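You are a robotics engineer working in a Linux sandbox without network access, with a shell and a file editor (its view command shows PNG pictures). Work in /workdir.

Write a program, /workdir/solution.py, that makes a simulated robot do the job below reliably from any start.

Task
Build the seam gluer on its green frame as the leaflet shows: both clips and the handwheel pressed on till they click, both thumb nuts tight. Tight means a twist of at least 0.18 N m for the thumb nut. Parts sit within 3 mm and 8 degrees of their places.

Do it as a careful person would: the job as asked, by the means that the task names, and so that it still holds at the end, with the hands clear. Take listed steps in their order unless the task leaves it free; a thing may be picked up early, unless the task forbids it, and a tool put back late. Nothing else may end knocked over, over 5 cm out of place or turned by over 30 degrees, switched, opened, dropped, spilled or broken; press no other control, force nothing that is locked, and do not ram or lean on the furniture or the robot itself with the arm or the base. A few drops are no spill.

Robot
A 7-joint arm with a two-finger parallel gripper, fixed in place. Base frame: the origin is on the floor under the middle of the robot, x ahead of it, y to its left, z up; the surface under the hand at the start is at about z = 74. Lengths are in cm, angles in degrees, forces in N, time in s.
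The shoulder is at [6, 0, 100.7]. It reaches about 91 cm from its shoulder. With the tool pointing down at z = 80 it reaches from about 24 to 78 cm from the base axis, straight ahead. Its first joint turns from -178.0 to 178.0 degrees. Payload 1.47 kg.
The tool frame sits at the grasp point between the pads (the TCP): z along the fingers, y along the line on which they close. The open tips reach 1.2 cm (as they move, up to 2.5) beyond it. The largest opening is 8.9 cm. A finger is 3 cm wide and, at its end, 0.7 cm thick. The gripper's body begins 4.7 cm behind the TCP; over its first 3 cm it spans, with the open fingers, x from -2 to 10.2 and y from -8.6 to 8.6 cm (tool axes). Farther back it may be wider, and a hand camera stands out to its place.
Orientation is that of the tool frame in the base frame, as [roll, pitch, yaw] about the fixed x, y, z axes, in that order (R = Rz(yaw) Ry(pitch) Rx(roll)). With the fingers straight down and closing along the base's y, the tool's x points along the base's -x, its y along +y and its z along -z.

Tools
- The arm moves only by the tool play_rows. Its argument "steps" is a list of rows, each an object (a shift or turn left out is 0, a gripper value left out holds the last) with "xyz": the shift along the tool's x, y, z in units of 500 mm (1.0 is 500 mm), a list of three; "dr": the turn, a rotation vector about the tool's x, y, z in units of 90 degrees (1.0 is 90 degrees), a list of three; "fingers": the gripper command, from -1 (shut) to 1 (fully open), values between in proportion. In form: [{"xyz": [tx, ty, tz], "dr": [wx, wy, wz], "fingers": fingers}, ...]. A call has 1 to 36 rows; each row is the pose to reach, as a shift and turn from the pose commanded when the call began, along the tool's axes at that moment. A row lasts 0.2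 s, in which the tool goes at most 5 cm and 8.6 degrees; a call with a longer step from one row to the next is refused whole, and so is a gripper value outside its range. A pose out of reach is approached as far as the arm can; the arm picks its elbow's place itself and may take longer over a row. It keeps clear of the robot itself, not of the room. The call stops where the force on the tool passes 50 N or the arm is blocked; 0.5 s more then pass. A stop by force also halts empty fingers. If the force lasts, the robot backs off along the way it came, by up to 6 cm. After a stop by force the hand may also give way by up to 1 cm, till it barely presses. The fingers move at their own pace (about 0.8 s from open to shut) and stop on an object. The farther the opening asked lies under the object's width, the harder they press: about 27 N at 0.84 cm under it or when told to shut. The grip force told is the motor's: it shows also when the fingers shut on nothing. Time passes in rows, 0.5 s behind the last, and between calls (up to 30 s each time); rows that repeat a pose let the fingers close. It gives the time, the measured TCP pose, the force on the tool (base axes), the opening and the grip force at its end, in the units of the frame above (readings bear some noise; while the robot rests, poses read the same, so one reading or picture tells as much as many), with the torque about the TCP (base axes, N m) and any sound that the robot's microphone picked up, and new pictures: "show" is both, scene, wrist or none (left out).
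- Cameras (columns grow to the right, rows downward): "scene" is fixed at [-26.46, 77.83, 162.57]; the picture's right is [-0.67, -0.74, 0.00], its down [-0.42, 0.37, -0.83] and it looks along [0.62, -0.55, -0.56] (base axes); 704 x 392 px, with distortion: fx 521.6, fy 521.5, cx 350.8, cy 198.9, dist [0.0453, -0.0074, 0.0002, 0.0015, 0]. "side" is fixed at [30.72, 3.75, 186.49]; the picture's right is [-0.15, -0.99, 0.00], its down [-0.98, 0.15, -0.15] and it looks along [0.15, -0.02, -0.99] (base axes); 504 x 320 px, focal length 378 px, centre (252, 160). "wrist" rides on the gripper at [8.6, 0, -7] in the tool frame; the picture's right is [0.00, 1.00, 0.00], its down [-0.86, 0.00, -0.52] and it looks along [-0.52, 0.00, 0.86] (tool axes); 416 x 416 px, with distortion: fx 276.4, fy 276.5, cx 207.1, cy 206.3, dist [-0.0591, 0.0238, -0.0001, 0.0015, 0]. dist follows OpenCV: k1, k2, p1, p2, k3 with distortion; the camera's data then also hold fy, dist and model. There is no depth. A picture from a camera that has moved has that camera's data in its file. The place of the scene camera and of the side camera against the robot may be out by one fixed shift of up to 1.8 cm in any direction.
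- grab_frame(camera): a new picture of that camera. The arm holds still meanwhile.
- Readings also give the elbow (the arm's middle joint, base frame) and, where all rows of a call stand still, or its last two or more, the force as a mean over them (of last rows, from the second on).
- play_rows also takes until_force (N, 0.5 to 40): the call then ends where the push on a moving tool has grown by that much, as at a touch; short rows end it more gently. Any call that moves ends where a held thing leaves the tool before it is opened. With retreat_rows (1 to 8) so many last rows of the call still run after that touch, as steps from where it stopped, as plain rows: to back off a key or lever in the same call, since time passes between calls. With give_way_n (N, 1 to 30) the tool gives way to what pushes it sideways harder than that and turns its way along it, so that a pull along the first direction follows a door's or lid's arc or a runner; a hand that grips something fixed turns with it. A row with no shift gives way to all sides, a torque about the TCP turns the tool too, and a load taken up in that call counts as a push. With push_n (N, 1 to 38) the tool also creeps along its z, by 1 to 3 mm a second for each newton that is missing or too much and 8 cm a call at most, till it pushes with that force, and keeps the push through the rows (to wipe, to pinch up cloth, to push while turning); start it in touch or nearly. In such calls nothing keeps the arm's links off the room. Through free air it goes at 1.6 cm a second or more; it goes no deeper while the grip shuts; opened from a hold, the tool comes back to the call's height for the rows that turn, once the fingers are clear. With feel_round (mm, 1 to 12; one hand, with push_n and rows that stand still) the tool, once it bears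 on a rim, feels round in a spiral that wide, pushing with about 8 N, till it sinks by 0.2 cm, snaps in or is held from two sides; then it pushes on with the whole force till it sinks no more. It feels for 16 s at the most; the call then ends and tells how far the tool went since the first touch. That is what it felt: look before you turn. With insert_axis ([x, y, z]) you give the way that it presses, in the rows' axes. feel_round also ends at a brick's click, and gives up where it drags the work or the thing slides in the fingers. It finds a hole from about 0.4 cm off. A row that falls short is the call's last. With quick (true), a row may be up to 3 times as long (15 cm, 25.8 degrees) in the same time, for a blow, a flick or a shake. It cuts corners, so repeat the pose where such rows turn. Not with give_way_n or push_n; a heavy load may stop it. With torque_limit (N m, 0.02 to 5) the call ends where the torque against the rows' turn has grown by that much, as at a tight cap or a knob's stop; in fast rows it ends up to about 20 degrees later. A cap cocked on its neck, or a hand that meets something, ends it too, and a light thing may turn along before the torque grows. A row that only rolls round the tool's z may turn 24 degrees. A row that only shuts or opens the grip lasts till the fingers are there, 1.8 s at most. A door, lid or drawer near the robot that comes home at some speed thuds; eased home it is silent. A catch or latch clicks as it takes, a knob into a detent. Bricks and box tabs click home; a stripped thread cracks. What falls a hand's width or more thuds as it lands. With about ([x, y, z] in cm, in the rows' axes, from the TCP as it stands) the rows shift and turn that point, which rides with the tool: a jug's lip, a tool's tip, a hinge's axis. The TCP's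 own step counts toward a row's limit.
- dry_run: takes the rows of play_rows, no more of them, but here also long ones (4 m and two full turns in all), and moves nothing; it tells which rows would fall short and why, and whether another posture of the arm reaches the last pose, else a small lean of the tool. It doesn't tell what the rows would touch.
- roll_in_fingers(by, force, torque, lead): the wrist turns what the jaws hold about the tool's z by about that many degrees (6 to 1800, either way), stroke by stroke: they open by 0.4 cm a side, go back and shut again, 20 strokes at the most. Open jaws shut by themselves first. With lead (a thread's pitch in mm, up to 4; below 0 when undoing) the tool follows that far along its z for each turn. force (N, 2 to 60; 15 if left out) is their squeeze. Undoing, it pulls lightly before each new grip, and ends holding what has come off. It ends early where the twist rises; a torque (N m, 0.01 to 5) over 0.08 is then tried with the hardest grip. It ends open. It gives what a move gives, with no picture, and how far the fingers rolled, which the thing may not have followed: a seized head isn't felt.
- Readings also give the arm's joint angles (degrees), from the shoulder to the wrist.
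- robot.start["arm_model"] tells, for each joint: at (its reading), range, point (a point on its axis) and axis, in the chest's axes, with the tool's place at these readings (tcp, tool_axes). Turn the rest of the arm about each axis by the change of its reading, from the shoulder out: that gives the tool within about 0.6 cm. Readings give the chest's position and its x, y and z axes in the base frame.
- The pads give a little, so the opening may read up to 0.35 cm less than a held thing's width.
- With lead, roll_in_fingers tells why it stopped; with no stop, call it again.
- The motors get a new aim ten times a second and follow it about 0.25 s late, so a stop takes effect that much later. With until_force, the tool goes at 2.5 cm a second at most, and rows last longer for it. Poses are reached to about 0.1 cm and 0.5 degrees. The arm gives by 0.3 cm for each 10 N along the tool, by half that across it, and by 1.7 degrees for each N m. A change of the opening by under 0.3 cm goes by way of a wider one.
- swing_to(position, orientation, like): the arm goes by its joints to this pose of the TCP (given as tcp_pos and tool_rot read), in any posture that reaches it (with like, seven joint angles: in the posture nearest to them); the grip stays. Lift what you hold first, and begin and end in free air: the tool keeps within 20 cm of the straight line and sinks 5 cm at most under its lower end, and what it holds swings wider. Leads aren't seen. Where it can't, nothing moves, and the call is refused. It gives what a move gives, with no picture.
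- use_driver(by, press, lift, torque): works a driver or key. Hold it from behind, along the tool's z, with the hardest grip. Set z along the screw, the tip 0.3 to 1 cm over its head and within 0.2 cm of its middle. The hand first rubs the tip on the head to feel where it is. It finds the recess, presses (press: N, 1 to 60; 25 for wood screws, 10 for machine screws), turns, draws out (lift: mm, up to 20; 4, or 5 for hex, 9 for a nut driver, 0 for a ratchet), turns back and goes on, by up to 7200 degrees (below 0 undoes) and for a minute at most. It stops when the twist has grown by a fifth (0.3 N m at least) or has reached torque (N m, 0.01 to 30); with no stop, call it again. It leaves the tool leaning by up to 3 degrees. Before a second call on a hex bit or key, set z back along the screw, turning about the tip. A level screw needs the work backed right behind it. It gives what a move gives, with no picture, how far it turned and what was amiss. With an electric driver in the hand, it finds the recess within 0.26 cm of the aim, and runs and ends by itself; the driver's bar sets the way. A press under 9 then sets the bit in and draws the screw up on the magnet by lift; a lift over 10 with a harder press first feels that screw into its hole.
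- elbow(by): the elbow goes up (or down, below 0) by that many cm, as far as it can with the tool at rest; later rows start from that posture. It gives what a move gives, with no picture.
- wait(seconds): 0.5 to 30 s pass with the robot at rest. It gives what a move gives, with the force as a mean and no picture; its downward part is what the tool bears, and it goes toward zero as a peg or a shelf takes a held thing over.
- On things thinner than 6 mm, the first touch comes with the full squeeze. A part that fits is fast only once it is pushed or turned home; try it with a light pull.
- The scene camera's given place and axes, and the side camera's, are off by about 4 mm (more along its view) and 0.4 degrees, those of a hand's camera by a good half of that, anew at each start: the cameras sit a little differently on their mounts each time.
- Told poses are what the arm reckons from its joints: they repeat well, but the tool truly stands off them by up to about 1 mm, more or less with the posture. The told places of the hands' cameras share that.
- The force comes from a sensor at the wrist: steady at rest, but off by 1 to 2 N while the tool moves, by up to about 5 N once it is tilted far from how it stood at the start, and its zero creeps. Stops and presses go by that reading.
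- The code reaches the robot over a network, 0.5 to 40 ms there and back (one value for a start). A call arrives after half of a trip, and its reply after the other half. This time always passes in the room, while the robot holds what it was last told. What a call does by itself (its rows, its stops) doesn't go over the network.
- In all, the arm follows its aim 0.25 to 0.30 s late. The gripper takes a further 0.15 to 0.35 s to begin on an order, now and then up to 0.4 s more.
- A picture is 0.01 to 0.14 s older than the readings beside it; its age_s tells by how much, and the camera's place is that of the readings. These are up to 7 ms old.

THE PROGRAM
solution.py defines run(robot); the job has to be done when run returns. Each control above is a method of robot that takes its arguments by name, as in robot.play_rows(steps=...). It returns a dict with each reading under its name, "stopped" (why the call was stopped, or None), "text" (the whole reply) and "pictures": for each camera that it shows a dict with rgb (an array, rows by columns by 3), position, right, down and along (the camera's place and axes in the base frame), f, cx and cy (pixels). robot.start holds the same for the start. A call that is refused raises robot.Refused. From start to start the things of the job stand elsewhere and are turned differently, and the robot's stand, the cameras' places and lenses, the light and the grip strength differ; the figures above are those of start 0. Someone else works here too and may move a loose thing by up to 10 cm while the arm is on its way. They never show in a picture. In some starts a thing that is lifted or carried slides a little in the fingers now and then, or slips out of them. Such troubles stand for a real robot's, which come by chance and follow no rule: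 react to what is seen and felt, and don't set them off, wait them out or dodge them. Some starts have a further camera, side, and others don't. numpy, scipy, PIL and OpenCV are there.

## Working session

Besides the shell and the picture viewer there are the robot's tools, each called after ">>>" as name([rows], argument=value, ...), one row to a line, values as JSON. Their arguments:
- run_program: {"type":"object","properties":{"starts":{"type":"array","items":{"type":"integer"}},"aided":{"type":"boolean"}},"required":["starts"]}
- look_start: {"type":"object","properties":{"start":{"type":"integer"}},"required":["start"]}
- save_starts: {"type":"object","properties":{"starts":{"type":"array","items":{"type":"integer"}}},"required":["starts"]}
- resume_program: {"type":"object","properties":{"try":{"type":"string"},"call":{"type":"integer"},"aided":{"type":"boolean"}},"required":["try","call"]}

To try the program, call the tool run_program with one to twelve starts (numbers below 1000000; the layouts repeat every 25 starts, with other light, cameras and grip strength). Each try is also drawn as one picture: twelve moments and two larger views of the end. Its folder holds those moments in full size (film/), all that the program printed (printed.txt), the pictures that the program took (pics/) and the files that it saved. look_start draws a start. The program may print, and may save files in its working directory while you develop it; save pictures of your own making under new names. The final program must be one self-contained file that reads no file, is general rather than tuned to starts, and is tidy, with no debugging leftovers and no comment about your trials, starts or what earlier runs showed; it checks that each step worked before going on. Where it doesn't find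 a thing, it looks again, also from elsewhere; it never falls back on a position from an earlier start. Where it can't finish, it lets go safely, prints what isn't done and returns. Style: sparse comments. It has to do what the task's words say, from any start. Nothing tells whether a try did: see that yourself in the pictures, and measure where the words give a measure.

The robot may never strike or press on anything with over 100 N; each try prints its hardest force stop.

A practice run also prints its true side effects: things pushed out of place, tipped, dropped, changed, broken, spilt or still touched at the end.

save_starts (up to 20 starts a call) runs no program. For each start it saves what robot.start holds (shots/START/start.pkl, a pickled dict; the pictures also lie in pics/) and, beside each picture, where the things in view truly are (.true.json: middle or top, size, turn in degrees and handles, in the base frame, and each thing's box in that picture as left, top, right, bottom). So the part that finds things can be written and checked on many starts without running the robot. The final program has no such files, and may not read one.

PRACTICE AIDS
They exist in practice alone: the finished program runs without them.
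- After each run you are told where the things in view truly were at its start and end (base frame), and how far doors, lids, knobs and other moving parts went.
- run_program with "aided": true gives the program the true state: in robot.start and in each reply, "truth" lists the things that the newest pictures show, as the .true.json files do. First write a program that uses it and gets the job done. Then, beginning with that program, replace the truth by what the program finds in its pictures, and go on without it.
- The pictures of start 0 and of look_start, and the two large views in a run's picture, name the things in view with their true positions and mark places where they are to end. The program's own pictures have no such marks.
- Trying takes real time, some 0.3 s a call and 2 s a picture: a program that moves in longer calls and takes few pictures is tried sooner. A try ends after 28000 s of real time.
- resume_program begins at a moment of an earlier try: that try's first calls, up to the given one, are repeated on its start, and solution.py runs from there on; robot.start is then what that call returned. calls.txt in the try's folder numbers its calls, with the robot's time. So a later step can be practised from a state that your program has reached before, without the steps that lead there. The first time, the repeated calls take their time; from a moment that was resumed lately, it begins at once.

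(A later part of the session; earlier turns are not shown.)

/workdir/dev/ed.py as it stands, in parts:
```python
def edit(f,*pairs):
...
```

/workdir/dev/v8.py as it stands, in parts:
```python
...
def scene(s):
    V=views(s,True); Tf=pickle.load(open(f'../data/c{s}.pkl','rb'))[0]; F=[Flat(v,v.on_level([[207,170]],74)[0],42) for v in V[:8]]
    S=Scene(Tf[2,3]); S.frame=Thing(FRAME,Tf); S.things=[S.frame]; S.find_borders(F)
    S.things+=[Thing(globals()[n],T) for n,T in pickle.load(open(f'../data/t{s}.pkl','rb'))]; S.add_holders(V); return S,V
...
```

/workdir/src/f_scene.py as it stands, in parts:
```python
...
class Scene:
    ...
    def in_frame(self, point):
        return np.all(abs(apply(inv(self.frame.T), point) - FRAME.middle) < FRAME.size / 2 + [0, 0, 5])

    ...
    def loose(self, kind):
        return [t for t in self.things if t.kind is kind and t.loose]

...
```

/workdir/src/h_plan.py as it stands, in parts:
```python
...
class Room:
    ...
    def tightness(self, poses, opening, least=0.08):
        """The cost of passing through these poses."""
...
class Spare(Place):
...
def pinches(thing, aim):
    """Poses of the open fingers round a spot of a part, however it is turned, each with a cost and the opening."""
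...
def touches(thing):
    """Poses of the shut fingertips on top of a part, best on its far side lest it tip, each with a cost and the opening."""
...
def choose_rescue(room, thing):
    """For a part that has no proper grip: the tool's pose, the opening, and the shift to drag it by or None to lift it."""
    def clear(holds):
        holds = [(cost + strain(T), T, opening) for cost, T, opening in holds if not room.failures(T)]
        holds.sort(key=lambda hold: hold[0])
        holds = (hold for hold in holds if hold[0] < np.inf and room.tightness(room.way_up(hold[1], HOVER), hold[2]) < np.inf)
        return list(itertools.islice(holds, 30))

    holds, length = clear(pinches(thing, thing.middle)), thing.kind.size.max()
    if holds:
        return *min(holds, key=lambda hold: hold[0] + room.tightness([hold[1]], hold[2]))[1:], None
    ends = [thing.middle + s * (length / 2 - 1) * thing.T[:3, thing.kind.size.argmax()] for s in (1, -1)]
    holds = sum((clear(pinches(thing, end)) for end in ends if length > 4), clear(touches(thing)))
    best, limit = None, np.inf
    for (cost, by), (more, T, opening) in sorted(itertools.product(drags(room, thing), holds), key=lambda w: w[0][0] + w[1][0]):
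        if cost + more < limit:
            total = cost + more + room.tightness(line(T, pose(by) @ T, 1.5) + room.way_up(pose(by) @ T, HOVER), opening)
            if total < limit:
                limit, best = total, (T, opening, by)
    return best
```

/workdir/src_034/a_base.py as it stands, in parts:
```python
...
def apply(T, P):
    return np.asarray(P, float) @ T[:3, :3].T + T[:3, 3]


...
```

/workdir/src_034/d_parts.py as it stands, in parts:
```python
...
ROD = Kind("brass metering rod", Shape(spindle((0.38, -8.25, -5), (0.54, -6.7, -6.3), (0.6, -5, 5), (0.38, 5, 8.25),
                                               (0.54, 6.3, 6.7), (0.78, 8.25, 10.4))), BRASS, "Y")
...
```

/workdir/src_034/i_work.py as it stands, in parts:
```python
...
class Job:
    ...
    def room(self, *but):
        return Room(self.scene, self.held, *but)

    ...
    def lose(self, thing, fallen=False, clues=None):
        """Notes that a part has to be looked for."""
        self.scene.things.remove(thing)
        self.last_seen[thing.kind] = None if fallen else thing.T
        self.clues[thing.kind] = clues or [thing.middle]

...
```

View /workdir/runs/035_start4/film.png

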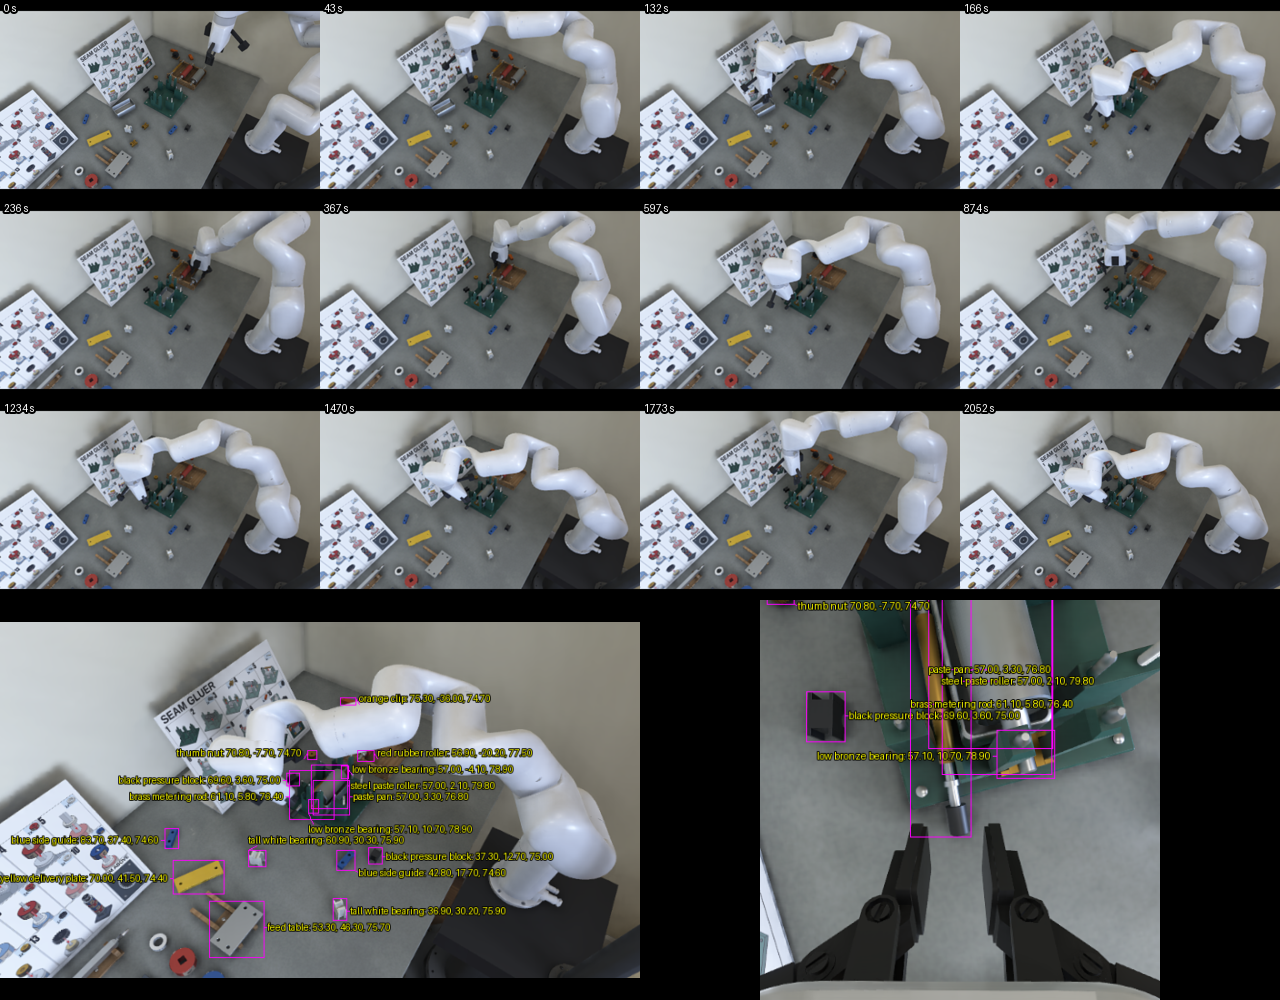

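```bash
cd /workdir/dev; cat build.py; cat hooks.py; cat stress.py; ls *.py; grep -l PREP *.py
```

```text
import sys,glob,pickle
# build.py final | dev [stop=KIND] [resume=run:call] [extra=file]
src=''.join(open(f).read() for f in sorted(glob.glob('/workdir/src/*.py')))
o=dict(a.split('=') for a in sys.argv[2:])
if sys.argv[1]=='dev':
    R=None
    for mark,line in (("        if slid_share > max(","        self.debug = share, slid_share, slid, T\n"),("        T = thing.kind.nearest_twin(T, thing.T)\n","        self.debug = share, best, T\n")):
        assert src.count(mark)==1,mark; src=src.replace(mark,line+mark)
    if 'resume' in o:
        r,c=o['resume'].split(':'); R=(int(c),open(glob.glob(f'/workdir/runs/{r}*/state{c}.pkl')[0],'rb').read())
    src+=f"\nRESUME = {R!r}\nSTOP = {o.get('stop')!r}\n"+(open(o['extra']).read() if 'extra' in o else '')+open('/workdir/dev/hooks.py').read()
open('/workdir/solution.py','w').write(src); compile(src,'s','exec')


# ================= development hooks
import pickle, traceback, os, time, re
np.set_printoptions(precision=2, suppress=True, linewidth=200)
NAME = {v: n for n, v in list(globals().items()) if isinstance(v, Kind) and n.isupper()}
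STATE = dict(calls=0, looks=[], job=None, t0=time.time(), rt=0)
def log(*a):
    with open('log.txt', 'a') as f: print(*a, file=f)
def rel(T):
    j = STATE['job']
    F = j.scene.frame.T if j.scene.frame else np.eye(4)
    U = inv(F) @ T
    return f"{U[:3, 3]} r{np.degrees(rotvec(U)).round(1)}"
def hand(T):
    j = STATE['job']; F = j.scene.frame.T if j.scene.frame else np.eye(4); c = split(T)
    return f"{(inv(F) @ T)[:3, 3]} yaw {c[6]:.1f} tilt {np.degrees(c[3:5]).round(1)}"
def err(kind, T):
    tr = STATE.get('truth')
    if not tr: return ''
    tr = tr['things'] if isinstance(tr, dict) else tr
    c = [np.array(o['centre']) - apply(T, kind.middle) for o in tr if o['name'] == kind.name]
    return f"T-E {min(c, key=np.linalg.norm)}" if c and min(map(np.linalg.norm, c)) < 4 else ''
class Spy:
    def __init__(self, r): self.r = r
    def __getattr__(self, n):
        f = getattr(self.r, n)
        if n in ('start', 'Refused'): return f
        def g(**k):
            t = time.time(); x = f(**k); STATE['rt'] += time.time() - t
            if n == 'grab_frame': STATE['truth'] = x.get('truth')
            return x
        return g
def wrap_(cls, name, after=None, before=None):
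    f = getattr(cls, name)
    def g(self, *a, **k):
        if before: before(self, *a, **k)
        r = f(self, *a, **k)
        if after: after(self, r, *a, **k)
        return r
    setattr(cls, name, g)
def _call(self, r, name, **k):
    STATE['calls'] += 1; R = self.reply
    if time.time() - STATE['t0'] > globals().get('LIMIT', 3600): raise SystemExit
    opts = {a: b for a, b in k.items() if a != 'steps'}
    extra = ' | '.join(l for l in R['text'].split('\n') if not re.match(r'\s*(time_s|tcp_pos|tool_rot|contact_force|ft_torque|gripper_width|grip_force|joint angles|joints allow|mean force|elbow|chest)', l))
    log(f"   #{STATE['calls']} t{R['time_s']:.0f} {name[:4]} {len(k.get('steps', ()))} {opts or ''} -> {hand(self.pose)} F{np.array(R['contact_force']).round(1)} w{R['gripper_width']:.2f} q{np.round(R['joint angles']).astype(int)[[0,2,4,5,6]]} {extra[:500].replace('the force on the tool changed by as much as was asked; the commanded pose now lies on the row', '').replace('s line, as far along as the tool got', '')}")
wrap_(Arm, 'call', _call)
def _look(self, v):
    STATE['calls'] += 1; v.number = STATE['calls']
    STATE['looks'].append((v.number, v.camera, v.hand, self.width)); log(f"   #{v.number} look")
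    pickle.dump(STATE['looks'], open('looks.pkl', 'wb'))
wrap_(Arm, 'look', _look)
def things(j): return [(NAME[t.kind], t.T, t.loose, t.score, 0) for t in j.scene.things]
def _mount(self):
    kind, seat = self.undone[0].kind, tuple(apply(inv(self.scene.frame.T), self.undone[0].T[:3, 3]).round(2).tolist()); STATE['kind'] = kind
    log(f"== MOUNT {NAME[kind]} {seat} after call {STATE['calls']} real {time.time() - STATE['t0']:.0f} robot {STATE['rt']:.0f}")
    pickle.dump(dict(things=things(self), borders=[(s.prisms[0].lo, s.prisms[0].hi, s.prisms[0].rings[0], T) for s, T in self.scene.borders],
                     table=self.scene.table, mount=self.arm.mount, correction=self.arm.correction), open(f"state{STATE['calls']}.pkl", 'wb'))
def _after(self, r):
    kind = STATE['kind']
    if self.arm.robot.start.get('truth') is None: return
    if kind in LATCHING: self.arm.look()
    tr = STATE.get('truth') or []; tr = tr['things'] if isinstance(tr, dict) else tr; out = []
    for k, seats, *_ in STEPS:
        for o in tr:
            if o['name'] == k.name:
                d = min((apply(inv(self.scene.frame.T), o['centre']) - k.middle - s for s in seats), key=np.linalg.norm)
                if 0.22 < np.linalg.norm(d) < 5: out.append(f"{NAME[k]} {d}")
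    if out: log('  OFF', *out)
wrap_(Job, 'mount', _after, _mount)
wrap_(Job, 'survey', lambda self, r: log('SURVEY frame', self.scene.frame.T[:3, 3], 'corr', self.arm.correction[:3, 3], [(round(heading(T[:3, 0])), s.low[:2], round(float(s.high[1]), 1)) for s, T in self.scene.borders], '\n' + '\n'.join(f"     {NAME[t.kind]} {t.middle} {t.score:.2f}" for t in self.scene.things)))
wrap_(Job, 'plan', lambda self, p, thing, place: log(f"  plan {NAME[thing.kind]} at {thing.middle} NONE") if not p else log(f"  plan {NAME[thing.kind]} at {thing.middle} cost {p.cost:.1f} pick {hand(p.at)} w{p.width:.2f} G{p.grip[:3, 3]} put {hand(p.goal @ p.grip)} drop {p.drop:.1f}", 'direct' if p.place is place else 'STAGE'))
wrap_(Scene, 'confirm', lambda self, t, thing, views: log('  confirm', 'LOST' if t is None else f"{t.score:.2f} moved {t.middle - thing.middle} {angle(t.T, thing.T):.1f} {err(t.kind, t.T)}"))
def _held(self, view): STATE['g'] = self.grip
def _held2(self, r, view):
    k = self.held.kind; a, b, slid, firm = self.debug; m = lambda g: apply(inv(g), k.middle); T = view.hand @ inv(self.grip)
    log(f"  held {a:.2f} slid {m(self.grip) - m(STATE['g'])} {angle(self.grip, STATE['g']):.1f} | firm {m(inv(firm) @ view.hand) - m(STATE['g'])} | loose {b:.2f} {m(inv(slid) @ view.hand) - m(STATE['g'])} {angle(slid, firm):.1f} {err(k, T)}")
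wrap_(Job, 'see_held', _held2, _held)
wrap_(Job, 'line_up', lambda self, r, plan: log(f"  aim -> tool {hand(r[0])} drop {r[1]:.1f}"))
def _as0(self, *a): self.debug = None
wrap_(Scene, 'astray', lambda self, r, thing, views: log("  inspect", 'hidden' if self.debug is None else f"{'ASTRAY' if r is not None else 'ok'} {self.debug[0]:.2f} free {self.debug[1]:.2f} {(self.debug[2] - thing.T)[:3, 3]} {angle(thing.kind.nearest_twin(self.debug[2], thing.T), thing.T):.1f}", err(thing.kind, thing.T)), _as0)
wrap_(Scene, 'find_stray', lambda self, r, kind, *a: log('  stray', *[f'{rel(t.T)} {t.score:.2f} {err(kind, t.T)};' for t in r[:2]]))
wrap_(Job, 'audit', before=lambda self: log('  AUDIT'))
wrap_(Job, 'unwind', before=lambda self: log('  UNWIND'))
wrap_(Job, 'finish', before=lambda self, thing, place, views=None: views and log('  FELL IN SEAT'))
wrap_(Job, 'rescue', before=lambda self, thing: log('  DRAG', NAME[thing.kind]))
_cr = choose_rescue
def choose_rescue(room, thing):
    w = _cr(room, thing); log('  rescue', w and f'{hand(w[0])} open {w[1]:.1f} by {w[2]}'); return w
wrap_(Job, 'look_for', before=lambda self, kind, *a, **k: log('  LOOK FOR', NAME[kind]))
_Mishap = Mishap.__init__
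def _mi(self, *a): log('  MISHAP', *a); _Mishap(self, *a)
Mishap.__init__ = _mi
_init = Job.__init__
def _ji(self, robot): _init(self, robot); STATE['job'] = self
Job.__init__ = _ji
_run = run
def run(robot):
    if RESUME:
        S = pickle.loads(RESUME[1]); STATE['calls'] = RESUME[0] - 1
        def survey(self):
            self.arm.mount, self.arm.correction, self.scene.table = S['mount'], S['correction'], S['table']
            self.scene.borders = [(Shape([Prism(1, a, b, ring)], 99), T) for a, b, ring, T in S['borders']]
            for n, T, loose, score, regrips in S['things']:
                t = Thing(globals()[n], T, score); t.loose = loose; self.scene.things.append(t)
            self.scene.frame = self.scene.things[0]
        Job.survey = survey
        robot.start.setdefault('pictures', {})
        if 'wrist' not in robot.start['pictures']: robot.start['pictures']['wrist'] = robot.grab_frame(camera='wrist')['pictures']['wrist']; STATE['calls'] += 1
        m = Job.mount
        def mount(self):
            place = self.undone[0]
            for t in self.scene.things:
                if t.kind is place.kind and not t.loose and t not in self.seated and np.linalg.norm(t.middle - apply(place.T, t.kind.middle)) < 1.5:
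                    self.seated[t] = self.undone.pop(0); return
            if 'PREP' in globals(): globals().pop('PREP')(self)
            return m(self)
        Job.mount = mount
    if STOP:
        m2 = Job.mount
        def mount2(self):
            if NAME[self.undone[0].kind] == STOP: _mount(self); raise SystemExit
            return m2(self)
        Job.mount = mount2
    t0 = time.time()
    try: _run(Spy(robot))
    except SystemExit: pass
    except Exception: log(traceback.format_exc()); print(traceback.format_exc()[-600:])
    log(f"END real {time.time() - t0:.0f}s robot {STATE['rt']:.0f} cpu {time.process_time():.0f}")

# ---- development only: lets go of parts in mid-carry
import time as _t
_SP = dict(rng=None, done=set(), t0=_t.time())
P_DROP, OVER = {}, True
_line_up = Job.line_up
def _stress(self, plan):
    if _SP['rng'] is None: _SP['rng'] = np.random.default_rng(int(abs(self.arm.correction[:3, 3]).sum() * 1e5) + SEED)
    rng, key = _SP['rng'], plan.place.T.tobytes()
    if _t.time() - _SP['t0'] > LIMIT: raise SystemExit
    if isinstance(plan.place, Seat) and key not in _SP['done']:
        _SP['done'].add(key)
        if rng.random() < P_DROP.get(plan.place.kind, P_ANY):
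            room, goal = self.room(), plan.place.lookout @ plan.goal @ self.grip
            poses = [self.arm.aim]
            for g in (room.aloft(self.arm.aim, 5), room.aloft(goal, 5), goal): poses += line(poses[-1], g, 4.0)
            near = [i for i, T in enumerate(poses) if i > 0 and np.abs((inv(self.scene.frame.T) @ T)[:2, 3]).max() < 10.5]
            k = int(rng.choice(near)) if near and OVER else int(rng.integers(1, max(len(poses) - 1, 2)))
            log('  INJECT at', hand(poses[k]))
            if k > 1: self.arm.follow(poses[1:k])
            self.arm.follow((poses[k:] + [poses[-1]] * 4)[:4], min(self.arm.width + 1.5, 8.8)); self.arm.fingers(0)
            raise Mishap('injected drop')
    return _line_up(self, plan)
Job.line_up = _stress
a1.py
all.py
b1.py
b2.py
b3.py
build.py
c1.py
c10.py
c2.py
c3.py
c4.py
c5.py
c6.py
c7.py
c8.py
c9.py
e.py
e1.py
e2.py
e3.py
e4.py
ed.py
ends.py
f1.py
f2.py
f3.py
f4.py
g_fing.py
g_fix.py
g_frame.py
g_parts.py
geo.py
gfit.py
hooks.py
m1.py
mont.py
mosaic.py
p1.py
p2.py
p3.py
p4.py
p5.py
p6.py
q.py
rv.py
s1.py
sol_028.py
stress.py
survey.py
t1.py
t10.py
t11.py
t2.py
t3.py
t4.py
t4b.py
t5.py
t6.py
t7.py
t8.py
t9.py
truth.py
v1.py
v10.py
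v11.py
v12.py
v13.py
v14.py
v15.py
v16.py
v2.py
v3.py
v4.py
v5.py
v6.py
v7.py
v8.py
v9.py
wheel.py
x1.py
x2.py
xlib.py
xs.py
hooks.py
x2.py
```

```bash
cd /workdir/dev; cat x2.py; cp -r ../src ../src_035; python - <<'E'
from ed import edit
edit('h_plan.py',('''    holds, length = clear(pinches(thing, thing.middle)), thing.kind.size.max()
    if holds:
        return *min(holds, key=lambda hold: hold[0] + room.tightness([hold[1]], hold[2]))[1:], None
    ends = [thing.middle + s * (length / 2 - 1) * thing.T[:3, thing.kind.size.argmax()] for s in (1, -1)]
    holds = sum((clear(pinches(thing, end)) for end in ends if length > 4), clear(touches(thing)))
    best, limit = None, np.inf
''','''    holds, reach = clear(pinches(thing, thing.middle)), thing.kind.size.max() / 2 - 1
    lift = bool(holds) or room.scene.in_frame(thing.middle)
    if not holds and reach > 1:
        along = thing.T[:3, thing.kind.size.argmax()]
        holds = [hold for s in (reach, -reach) for hold in clear(pinches(thing, thing.middle + s * along))]
    if holds and lift:
        return *min(holds, key=lambda hold: hold[0] + room.tightness([hold[1]], hold[2]))[1:], None
    best, limit, holds = None, np.inf, holds + clear(touches(thing))
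'''))
E
cat > x3.py <<'E'

def PREP(job):
    rod = job.scene.loose(ROD)[0]
    job.lose(rod, True, [apply(job.scene.frame.T, (4.3, 2.7, 1.7))])
LIMIT = 1300
E
python build.py dev resume=035_start4:142 stop=TALL extra=x3.py; sed -n 195,203p ../runs/035_start4/calls.txt | cut -c1-150
```

```text
def PREP(job):
    t = job.scene.loose(CLIP)[0]; t.T = pose((35.75, -20.17, job.scene.table)) @ turn(EZ, -60)
195 529.8 s grab_frame
196 532.2 s play_rows
197 532.2 s grab_frame
198 558.7 s play_rows
199 558.7 s grab_frame
200 561.1 s play_rows
201 561.1 s grab_frame
202 563.5 s play_rows
203 563.5 s grab_frame
```

>>> resume_program(try="035_start4", call=197, aided=true)

```text
start 4: the program ran to its end; ended at 1178 s after 172 calls; force stops 0; side effects: none; picture: runs/036_start4/film.png
truly, at the start (base frame, cm): low bronze bearing middle [54.3, 34.6, 74.9], turned -16.0 degrees; low bronze bearing middle [55.4, 23.9, 74.9], turned -7.0 degrees; tall white bearing middle [60.9, 30.3, 75.9], turned -71.0 degrees; tall white bearing middle [36.9, 30.2, 75.9], turned 55.0 degrees; black pressure block middle [37.3, 12.7, 75.0], turned 2.0 degrees; black pressure block middle [69.6, 3.6, 75.0], turned 164.0 degrees; steel paste roller middle [49.4, -21.3, 77.5], turned 0.0 degrees; red rubber roller middle [56.9, -20.2, 77.5], turned 0.0 degrees; brass metering rod middle [63.4, -19.1, 77.4], turned 0.0 degrees; paste pan middle [71.3, 21.5, 75.8], turned -109.0 degrees; feed table middle [53.3, 46.3, 75.7], turned -90.0 degrees; yellow delivery plate middle [70.0, 41.5, 74.4], turned -117.0 degrees; blue side guide middle [83.7, 37.4, 74.6], turned -151.0 degrees; blue side guide middle [42.8, 17.7, 74.6], turned -5.0 degrees; orange clip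 middle [75.3, -36.0, 74.7], turned -85.0 degrees; thumb nut middle [70.8, -7.7, 74.7], turned 69.0 degrees
truly, at the end (base frame, cm): low bronze bearing middle [57.1, 10.7, 78.9], turned -90.0 degrees; low bronze bearing middle [57.0, -4.1, 78.9], turned -90.0 degrees; tall white bearing middle [60.9, 30.3, 75.9], turned -71.0 degrees; tall white bearing middle [36.9, 30.2, 75.9], turned 55.0 degrees; black pressure block middle [37.3, 12.7, 75.0], turned 2.0 degrees; black pressure block middle [69.6, 3.6, 75.0], turned 164.0 degrees; steel paste roller middle [57.0, 2.1, 79.8], turned 0.0 degrees; red rubber roller middle [56.9, -20.2, 77.5], turned 0.0 degrees; brass metering rod middle [61.3, 6.1, 75.6], turned 179.0 degrees; paste pan middle [57.0, 3.3, 76.8], turned -92.0 degrees; feed table middle [53.3, 46.3, 75.7], turned -90.0 degrees; yellow delivery plate middle [70.0, 41.5, 74.4], turned -117.0 degrees; blue side guide middle [83.7, 37.4, 74.6], turned -151.0 degrees; blue side guide middle [42.8, 17.7, 74.6], turned -5.0 degrees; orange clip middle [75.3, -36.0, 74.7], turned -85.0 degrees; thumb nut middle [70.8, -7.7, 74.7], turned 69.0 degrees
the brass metering rod slipped; trying again
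the brass metering rod slipped; trying again
the brass metering rod slipped; trying again
```

```bash
cd /workdir; grep -v "look$" runs/036_start4/log.txt | cut -c1-250 | head -120
```

```text
== MOUNT ROD (2.78, 0.0, 6.6) after call 141 real 457 robot 0
  LOOK FOR ROD
   #142 t538 play 23  -> [ 5.39  0.45 19.44] yaw -64.0 tilt [ 0.1 -0. ] F[-0.3 -0.2  0. ] w8.89 q[ 9 -6  2 63 66] 
   #144 t540 play 10  -> [ 6.84  2.93 19.43] yaw 6.2 tilt [-0.1  0.1] F[-0.3  0.4 -0.4] w8.89 q[ 3  4 -2 65  1] 
   #146 t543 play 10  -> [ 4.91  5.12 19.49] yaw 76.0 tilt [0.2 0.3] F[ 0.1  0.  -0.2] w8.89 q[ -4  14  -5  64 -64] 
  stray [4.23 1.7  1.65] r[-0.1  0.  -1.6] 0.70 T-E [0.02 0.18 0.04];
   #148 t554 play 23  -> [ 4.13  0.29 19.46] yaw -94.1 tilt [0.1 0.3] F[ 0.  -0.3  0.1] w8.89 q[11 -8  3 63 96] 
   #150 t557 play 9  -> [ 6.46  1.54 19.46] yaw -28.6 tilt [0.1 0. ] F[-0.1 -0.3 -0.1] w8.89 q[ 4  0  0 64 33] 
   #152 t559 play 10  -> [ 6.14  4.46 19.49] yaw 41.3 tilt [ 0.1 -0.2] F[-0.1 -0.2  0.3] w8.89 q[ -1  11  -4  64 -31] 
   #154 t562 play 9  -> [ 3.55  5.13 19.45] yaw 106.0 tilt [ 0.  -0.1] F[ 0.  -0.2  0. ] w8.89 q[ -9  20  -7  62 -93] 
  stray [4.28 1.69 1.72] r[-0.4  0.  -1.6] 0.67 T-E [-0.02  0.18 -0.03];
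  plan ROD at [61.32  5.92 75.63] NONE
   #156 t591 play 22  -> [ 5.81  0.75 19.52] yaw -54.0 tilt [ 0.1 -0. ] F[-0.1 -0.4  0. ] w8.89 q[ 6 -3  1 64 57] 
   #158 t593 play 9  -> [ 6.83  3.02 19.52] yaw 6.2 tilt [-0.   0.1] F[-0.2 -0.3 -0.2] w8.89 q[ 1  6 -3 65  2] 
   #160 t596 play 9  -> [ 5.3   4.98 19.44] yaw 66.0 tilt [0.2 0.1] F[ 0.1 -0.4  0.1] w8.89 q[ -5  15  -6  64 -54] 
  confirm 0.75 moved [-0.05  0.01 -0.06] 0.1 T-E [0.03 0.17 0.03]
  plan ROD at [61.27  5.93 75.57] NONE
  DRAG ROD
  rescue [ 4.49 11.35  3.8 ] yaw 90.0 tilt [-15.   0.] open 2.4 by None
   #162 t627 play 8  -> [ 4.56 11.39 10.8 ] yaw 90.0 tilt [-15.1  -0.3] F[ 0.4 -0.3  0.2] w2.38 q[  8  15 -25  62 -56] 
   #163 t630 play 13 {'until_force': 6} -> [ 4.47 11.31  4.8 ] yaw 90.0 tilt [-15.   -0.3] F[ 0.5 -0.3  0.1] w2.38 q[  8  13 -27  55 -54] 
   #164 t632 play 6 {'until_force': 5} -> [ 4.48 11.34  3.75] yaw 90.1 tilt [-15.   -0.2] F[-0.3 -0.3 -0.5] w2.38 q[  8  13 -28  54 -53] 
   #165 t633 play 2  -> [ 4.46 11.33  3.75] yaw 89.7 tilt [-15.   -0.1] F[-0.8 -0.2  0.1] w1.60 q[  9  13 -28  54 -53] 
   #166 t634 play 18 {'until_force': 14, 'give_way_n': 4} -> [ 4.46 11.32  4.69] yaw 89.5 tilt [-15.   0.] F[-1.1 -0.1  1.9] w1.60 q[  8  13 -27  56 -53] stopped in row 6: '
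   #167 t636 play 3 {'until_force': 6} -> [ 4.47 11.32  3.85] yaw 89.4 tilt [-15.1   0.1] F[-1.7 -0.5  4. ] w1.60 q[  9  13 -27  55 -53] 
   #168 t637 play 2  -> [ 4.47 11.31  3.84] yaw 89.3 tilt [-15.    0.1] F[-0.1 -0.3  0.1] w2.46 q[  9  13 -27  55 -53] 
   #169 t639 play 5  -> [ 4.39 11.32 10.66] yaw 89.7 tilt [-15.  -0.] F[-0.1 -0.2 -0.1] w2.46 q[  8  14 -25  62 -56] 
   #170 t641 play 8  -> [ 4.45 11.32 19.39] yaw 89.8 tilt [-15.   -0.1] F[ 0.3 -0.4 -0.3] w2.46 q[  8  16 -22  73 -60] 
  LOOK FOR ROD
   #171 t646 play 23  -> [ 5.27  0.42 19.31] yaw -63.9 tilt [0.4 0.1] F[-0.2 -0.4 -0.1] w8.89 q[ 8 -6  3 63 66] 
   #173 t649 play 10  -> [ 6.74  3.02 19.4 ] yaw 6.4 tilt [ 0.  -0.1] F[-0.2 -0.5 -0.1] w8.89 q[ 2  4 -2 65  1] 
   #175 t651 play 10  -> [ 4.76  5.07 19.41] yaw 76.1 tilt [-0.1 -0.1] F[ 0.  -0.4 -0.2] w8.89 q[ -4  15  -6  63 -64] 
  stray [4.23 1.7  1.64] r[-0.2  0.  -1.6] 0.68 T-E [0.02 0.18 0.05]; [4.19 0.1  1.67] r[  0.   -0.  178.6] 0.32 T-E [0.13 3.93 0.02];
   #177 t664 play 23  -> [ 4.09  0.27 19.43] yaw -94.0 tilt [-0. -0.] F[ 0.7  0.2 -0.6] w8.89 q[11 -8  3 62 96] 
   #179 t666 play 9  -> [ 6.46  1.52 19.48] yaw -28.7 tilt [-0.  -0.1] F[-0.2 -0.8 -0.1] w8.89 q[ 4  0  0 64 34] 
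   #181 t669 play 10  -> [ 6.14  4.44 19.47] yaw 41.0 tilt [0.1 0.1] F[-0.2 -0.4 -0.3] w8.89 q[ -2  11  -4  65 -31] 
   #183 t671 play 9  -> [ 3.55  5.21 19.44] yaw 106.4 tilt [-0.1 -0.1] F[ 0.1 -0.2  0.1] w8.89 q[ -9  20  -7  62 -93] 
  stray [4.27 1.7  1.72] r[-0.4  0.  -1.7] 0.67 T-E [-0.01  0.17 -0.03];
  plan ROD at [61.31  5.93 75.63] NONE
   #185 t700 play 22  -> [ 5.78  0.67 19.44] yaw -54.0 tilt [ 0.3 -0. ] F[-0.2 -0.3 -0.2] w8.89 q[ 6 -2  1 64 57] 
   #187 t702 play 9  -> [ 6.8   3.02 19.45] yaw 6.1 tilt [-0.   0.3] F[-0.2 -0.5 -0.1] w8.89 q[ 1  6 -3 65  2] 
   #189 t705 play 9  -> [ 5.32  5.02 19.44] yaw 66.0 tilt [ 0.1 -0. ] F[ 0.1 -0.2 -0.1] w8.89 q[ -5  15  -6  64 -54] 
  confirm 0.76 moved [-0.04 -0.02 -0.07] 0.1 T-E [0.03 0.19 0.04]
  plan ROD at [61.27  5.91 75.56] NONE
  DRAG ROD
  rescue [ 4.37 11.3   4.01] yaw -75.0 tilt [-14.5  -3.9] open 2.8 by None
   #191 t739 play 23  -> [ 4.34 11.31 10.96] yaw -74.8 tilt [-14.4  -4.1] F[ 0.2 -0.1 -0.5] w2.85 q[ 23  -4 -16  54 104] 
   #192 t742 play 12 {'until_force': 6} -> [ 4.34 11.27  5.  ] yaw -75.1 tilt [-14.5  -3.9] F[ 0.2 -0.3 -0.5] w2.85 q[ 23  -4 -17  47 106] 
   #193 t743 play 6 {'until_force': 5} -> [ 4.34 11.28  3.98] yaw -75.1 tilt [-14.5  -3.9] F[ 0.1 -0.1 -0.2] w2.85 q[ 23  -5 -17  46 107] 
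   #194 t745 play 2  -> [ 4.38 11.32  4.  ] yaw -75.6 tilt [-14.5  -3.7] F[ 0.4  0.4 -0.1] w2.03 q[ 23  -5 -17  46 107] 
   #195 t746 play 18 {'until_force': 14, 'give_way_n': 4} -> [ 4.23 11.22  5.19] yaw -75.1 tilt [-14.5  -3.9] F[ 0.3  0.  -0.1] w0.00 q[ 23  -5 -17  47 106] stopped in row 5: the held thing left the tool; the commanded pose is now the measured one
  MISHAP the brass metering rod slipped
   #196 t749 play 11  -> [ 4.22 11.31 17.09] yaw -75.0 tilt [-14.5  -3.9] F[ 0.2 -0.4 -0.5] w0.00 q[ 24  -4 -15  62 102] 
  LOOK FOR ROD
   #197 t751 play 5  -> [ 5.4   4.89 21.45] yaw -59.6 tilt [0.1 0.1] F[ 0.1 -0.4 -0.3] w8.89 q[ 9 -2  1 67 67] 
   #199 t753 play 10  -> [ 6.65  7.51 21.41] yaw 10.4 tilt [-0.2  0.2] F[ 0.1 -0.4 -0.2] w8.89 q[ 4  8 -4 68  2] 
   #201 t756 play 10  -> [ 4.6   9.47 21.45] yaw 80.5 tilt [-0.2  0. ] F[ 0.  -0.5 -0.6] w8.89 q[ -3  19  -7  67 -63] 
  stray [4.24 1.66 1.65] r[-0.1  0.  -1.7] 0.66 T-E [0.01 0.22 0.03];
   #203 t767 play 24  -> [ 4.01  0.24 19.47] yaw -94.0 tilt [ 0.2 -0. ] F[-0.1 -0.3 -0.4] w8.89 q[ 9 -6  2 62 96] 
   #205 t770 play 9  -> [ 6.41  1.46 19.52] yaw -28.9 tilt [ 0.1 -0. ] F[-0.1 -0.5 -0.5] w8.89 q[ 3  2 -1 64 34] 
   #207 t772 play 10  -> [ 6.13  4.38 19.39] yaw 41.2 tilt [-0.1  0. ] F[ 0.  -0.6 -0.7] w8.89 q[ -3  12  -5  64 -30] 
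   #209 t774 play 9  -> [ 3.6   5.07 19.43] yaw 106.0 tilt [ 0.  -0.1] F[ 0.3 -0.2 -0.4] w8.89 q[-10  22  -8  62 -92] 
  stray [4.28 1.69 1.77] r[-0.2  0.  -1.5] 0.66 T-E [-0.02  0.19 -0.08];
  AUDIT
  plan ROD at [61.32  5.91 75.68] NONE
   #211 t801 play 22  -> [ 5.73  0.71 19.48] yaw -54.2 tilt [ 0.1 -0.1] F[ 0.  -0.7 -0.5] w8.89 q[ 5 -1  0 64 58] 
   #213 t804 play 9  -> [ 6.83  3.02 19.52] yaw 6.0 tilt [-0.1 -0. ] F[-0.3 -0.2 -0.4] w8.89 q[-2 10 -4 65  3] 
   #215 t806 play 9  -> [ 5.3   5.02 19.5 ] yaw 66.0 tilt [0.2 0. ] F[ 0.3 -0.5 -0.3] w8.89 q[ -8  19  -8  64 -53] 
  confirm 0.74 moved [-0.03 -0.01 -0.08] 0.1 T-E [ 0.01  0.2  -0.  ]
  plan ROD at [61.29  5.9  75.6 ] NONE
  DRAG ROD
  rescue [ 4.95 11.11  3.84] yaw 60.0 tilt [-13.    7.5] open 3.6 by None
   #217 t834 play 6  -> [ 4.98 11.07 10.78] yaw 59.9 tilt [-12.9   7.5] F[-0.2 -0.1 -0.4] w3.55 q[  7  15 -20  72 -32] 
   #218 t836 play 12 {'until_force': 6} -> [ 4.92 11.13  4.8 ] yaw 59.9 tilt [-12.9   7.5] F[ 0.4 -0.4 -0.2] w3.55 q[  7  14 -21  65 -30] 
   #219 t838 play 6 {'until_force': 5} -> [ 4.89 11.09  3.78] yaw 59.9 tilt [-12.9   7.5] F[ 0.3  0.1 -0.2] w3.55 q[  7  14 -21  64 -30] 
   #220 t840 play 2  -> [ 4.76 11.31  3.77] yaw 60.9 tilt [-13.1   7.4] F[-3.   1.2  0.3] w2.38 q[  7  14 -22  64 -30] 
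   #221 t842 play 18 {'until_force': 14, 'give_way_n': 4} -> [ 4.97 10.96  7.15] yaw 60.7 tilt [-13.3   7.4] F[ 0.  -0.3 -0.4] w0.00 q[  7  14 -21  68 -32] stopped in row 10: the held thing left the tool; the commanded pose is now the measured one
  MISHAP the brass metering rod slipped
   #222 t845 play 11  -> [ 4.93 11.07 19.21] yaw 60.7 tilt [-13.3   7.4] F[ 0.1 -0.4 -0.5] w0.00 q[  8  15 -18  83 -35] 
  LOOK FOR ROD
   #223 t849 play 19  -> [ 5.93  4.66 21.57] yaw -59.3 tilt [-0.2  0.1] F[ 0.  -0.2 -0.5] w8.89 q[10 -2  1 68 67] 
   #225 t852 play 10  -> [ 7.15  7.28 21.58] yaw 10.9 tilt [-0.1 -0.1] F[ 0.2 -0.6 -0.9] w8.89 q[ 4  8 -4 69  2] 
   #227 t854 play 10  -> [ 5.06  9.32 21.53] yaw 80.4 tilt [ 0.1 -0.2] F[ 0.1 -0.6 -0.5] w8.89 q[ -3  18  -7  67 -63] 
  stray [4.26 1.7  1.71] r[-0.1  0.  -1.7] 0.67 T-E [-0.01  0.18  0.08];
   #229 t866 play 24  -> [ 4.18  0.22 19.52] yaw -93.7 tilt [-0.  -0.1] F[ 0.1 -0.1 -0.4] w8.89 q[ 9 -6  2 62 96] 
   #231 t869 play 9  -> [ 6.6   1.51 19.52] yaw -28.7 tilt [-0.1  0. ] F[-0.2 -0.4 -0.2] w8.89 q[ 3  2 -1 65 34] 
   #233 t871 play 10  -> [ 6.25  4.36 19.54] yaw 41.5 tilt [-0.1 -0.1] F[ 0.  -0.2 -0.3] w8.89 q[ -3  12  -5  64 -30] 
   #235 t874 play 9  -> [ 3.58  5.17 19.54] yaw 106.1 tilt [-0.1  0.1] F[-0.1  0.  -0.3] w8.89 q[-10  21  -8  63 -92] 
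  stray [4.27 1.7  1.74] r[-0.4  0.  -1.6] 0.68 T-E [-0.01  0.18  0.05]; [ 4.2  -1.06  1.89] r[ 0.3  0.  -2.1] 0.30 T-E [ 0.06  2.94 -0.11];
  AUDIT
  plan ROD at [61.31  5.92 75.65] NONE
   #237 t904 play 22  -> [ 5.81  0.7  19.55] yaw -54.2 tilt [0.2 0. ] F[ 0.2 -0.4 -0.7] w8.89 q[ 5 -1  1 64 58] 
   #239 t906 play 9  -> [ 6.8   3.07 19.51] yaw 6.2 tilt [-0.1 -0. ] F[-0.1 -0.2 -0.5] w8.89 q[-3 11 -5 65  3] 
   #241 t909 play 9  -> [ 5.29  5.04 19.48] yaw 66.1 tilt [-0.1 -0.2] F[-0.1 -0.5 -0.2] w8.89 q[ -8  19  -8  64 -53] 
  confirm 0.75 moved [-0.04  0.01 -0.08] 0.1 T-E [0.03 0.17 0.13]
  plan ROD at [61.27  5.93 75.57] NONE
  DRAG ROD
  rescue [ 4.49 12.55  3.79] yaw 90.0 tilt [-15.   0.] open 2.4 by None
   #243 t935 play 8  -> [ 4.57 12.48 10.95] yaw 90.1 tilt [-14.8  -0.1] F[ 0.4 -0.5  0.4] w2.46 q[  6  19 -27  64 -55] 
   #244 t938 play 13 {'until_force': 6} -> [ 4.45 12.48  4.72] yaw 90.2 tilt [-14.9  -0.1] F[ 0.2 -0.6 -0.4] w2.46 q[  6  17 -29  57 -52] 
   #245 t940 play 6 {'until_force': 5} -> [ 4.45 12.5   3.7 ] yaw 90.3 tilt [-14.9  -0.1] F[ 0.1 -0.4 -0.6] w2.46 q[  7  17 -30  56 -51] 
   #246 t941 play 2  -> [ 4.48 12.5   3.71] yaw 90.0 tilt [-14.9   0. ] F[ 1.1  0.  -0.3] w1.60 q[  7  17 -30  56 -51] 
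   #247 t942 play 18 {'until_force': 14, 'give_way_n': 4} -> [ 4.49 12.46  4.38] yaw 89.8 tilt [-14.4  -0.1] F[ 0.1 -0.3  1.3] w1.60 q[  6  17 -29  56 -51] stopped in row 5: '
   #248 t944 play 2 {'until_force': 6} -> [ 4.48 12.48  3.89] yaw 89.7 tilt [-14.5  -0. ] F[0.6 0.3 2.8] w1.60 q[  6  17 -29  56 -51] 
   #249 t945 play 2  -> [ 4.4  12.46  3.62] yaw 90.1 tilt [-14.6  -0. ] F[ 0.1 -0.4 -0.4] w2.46 q[  6  17 -30  56 -51] 
   #250 t946 play 5  -> [ 4.45 12.42 10.7 ] yaw 90.1 tilt [-14.6  -0.1] F[ 0.2 -0.4 -0.2] w2.46 q[  6  18 -26  63 -55] 
   #251 t948 play 8  -> [ 4.41 12.4  19.39] yaw 90.1 tilt [-14.6  -0. ] F[ 0.3 -0.2 -0.8] w2.46 q[  6  20 -23  74 -59] 
  LOOK FOR ROD
   #252 t954 play 23  -> [ 5.27  0.25 19.38] yaw -64.1 tilt [0.1 0.2] F[-0.2 -0.7  0.1] w8.89 q[ 6 -3  1 63 67] 
   #254 t956 play 10  -> [ 6.74  2.87 19.43] yaw 6.1 tilt [-0.   0.1] F[ 0.3 -0.3 -0.2] w8.89 q[ 0  7 -3 65  2] 
   #256 t959 play 10  -> [ 4.8   5.1  19.43] yaw 76.3 tilt [-0.   0.2] F[ 0.4 -0.5 -0.5] w8.89 q[ -7  18  -7  64 -63] 
  stray [4.25 1.7  1.65] r[-0.5  0.  -1.6] 0.67 T-E [0.01 0.18 0.04]; [4.23 0.44 1.75] r[  0.    0.6 178.4] 0.30 T-E [ 0.09  3.59 -0.07];
   #258 t971 play 23  -> [ 4.09  0.29 19.44] yaw -94.1 tilt [ 0.2 -0.1] F[ 0.2 -0.5 -0.7] w8.89 q[ 8 -6  2 62 96] 
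   #260 t974 play 9  -> [ 6.44  1.53 19.43] yaw -28.6 tilt [0.  0.1] F[-0.3 -0.6 -0.6] w8.89 q[ 2  3 -1 64 34] 
   #262 t976 play 10  -> [ 6.13  4.4  19.48] yaw 41.2 tilt [-0.1  0. ] F[ 0.3 -0.2 -0.2] w8.89 q[ -3  13  -6  65 -30] 
   #264 t979 play 9  -> [ 3.59  5.18 19.49] yaw 106.2 tilt [0.2 0.1] F[ 0.1 -0.5 -0.4] w8.89 q[-14  26  -9  63 -92] 
  stray [4.28 1.68 1.75] r[-0.5  0.  -1.7] 0.67 T-E [-0.03  0.2  -0.06];
  plan ROD at [61.33  5.9  75.66] NONE
   #266 t1005 play 22  -> [ 5.77  0.7  19.43] yaw -54.0 tilt [0.  0.1] F[ 0.  -0.1 -0.5] w8.89 q[ 2  2 -1 64 58] 
   #268 t1008 play 9  -> [ 6.82  2.98 19.48] yaw 6.2 tilt [0.1 0.1] F[-0.1 -0.2 -0.7] w8.89 q[-3 10 -4 65  3] 
```

>>> resume_program(try="035_start4", call=168, aided=true)

```text
start 4: the program ran to its end; ended at 898 s after 137 calls; force stops 0; side effects: none; picture: runs/037_start4/film.png
truly, at the start (base frame, cm): low bronze bearing middle [54.3, 34.6, 74.9], turned -16.0 degrees; low bronze bearing middle [55.4, 23.9, 74.9], turned -7.0 degrees; tall white bearing middle [60.9, 30.3, 75.9], turned -71.0 degrees; tall white bearing middle [36.9, 30.2, 75.9], turned 55.0 degrees; black pressure block middle [37.3, 12.7, 75.0], turned 2.0 degrees; black pressure block middle [69.6, 3.6, 75.0], turned 164.0 degrees; steel paste roller middle [49.4, -21.3, 77.5], turned 0.0 degrees; red rubber roller middle [56.9, -20.2, 77.5], turned 0.0 degrees; brass metering rod middle [63.4, -19.1, 77.4], turned 0.0 degrees; paste pan middle [71.3, 21.5, 75.8], turned -109.0 degrees; feed table middle [53.3, 46.3, 75.7], turned -90.0 degrees; yellow delivery plate middle [70.0, 41.5, 74.4], turned -117.0 degrees; blue side guide middle [83.7, 37.4, 74.6], turned -151.0 degrees; blue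 side guide middle [42.8, 17.7, 74.6], turned -5.0 degrees; orange clip middle [75.3, -36.0, 74.7], turned -85.0 degrees; thumb nut middle [70.8, -7.7, 74.7], turned 69.0 degrees
truly, at the end (base frame, cm): low bronze bearing middle [57.0, 10.7, 78.9], turned -90.0 degrees; low bronze bearing middle [57.0, -4.1, 78.9], turned -90.0 degrees; tall white bearing middle [60.9, 30.3, 75.9], turned -71.0 degrees; tall white bearing middle [36.9, 30.2, 75.9], turned 55.0 degrees; black pressure block middle [37.3, 12.7, 75.0], turned 2.0 degrees; black pressure block middle [69.6, 3.6, 75.0], turned 164.0 degrees; steel paste roller middle [57.0, 2.1, 79.8], turned 0.0 degrees; red rubber roller middle [56.9, -20.2, 77.5], turned 0.0 degrees; brass metering rod middle [59.8, 4.4, 80.6], turned 0.0 degrees; paste pan middle [57.0, 3.3, 76.8], turned -92.0 degrees; feed table middle [53.3, 46.3, 75.7], turned -90.0 degrees; yellow delivery plate middle [70.0, 41.5, 74.4], turned -117.0 degrees; blue side guide middle [83.7, 37.4, 74.6], turned -151.0 degrees; blue side guide middle [42.8, 17.7, 74.6], turned -5.0 degrees; orange clip middle [75.3, -36.0, 74.7], turned -85.0 degrees; thumb nut middle [70.8, -7.7, 74.7], turned 69.0 degrees
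the brass metering rod slipped; trying again
a move fell short (stopped in row 19: the held thing left the tool; the commanded pose is now the measured one); trying again
the brass metering rod has slid too far; trying again
```

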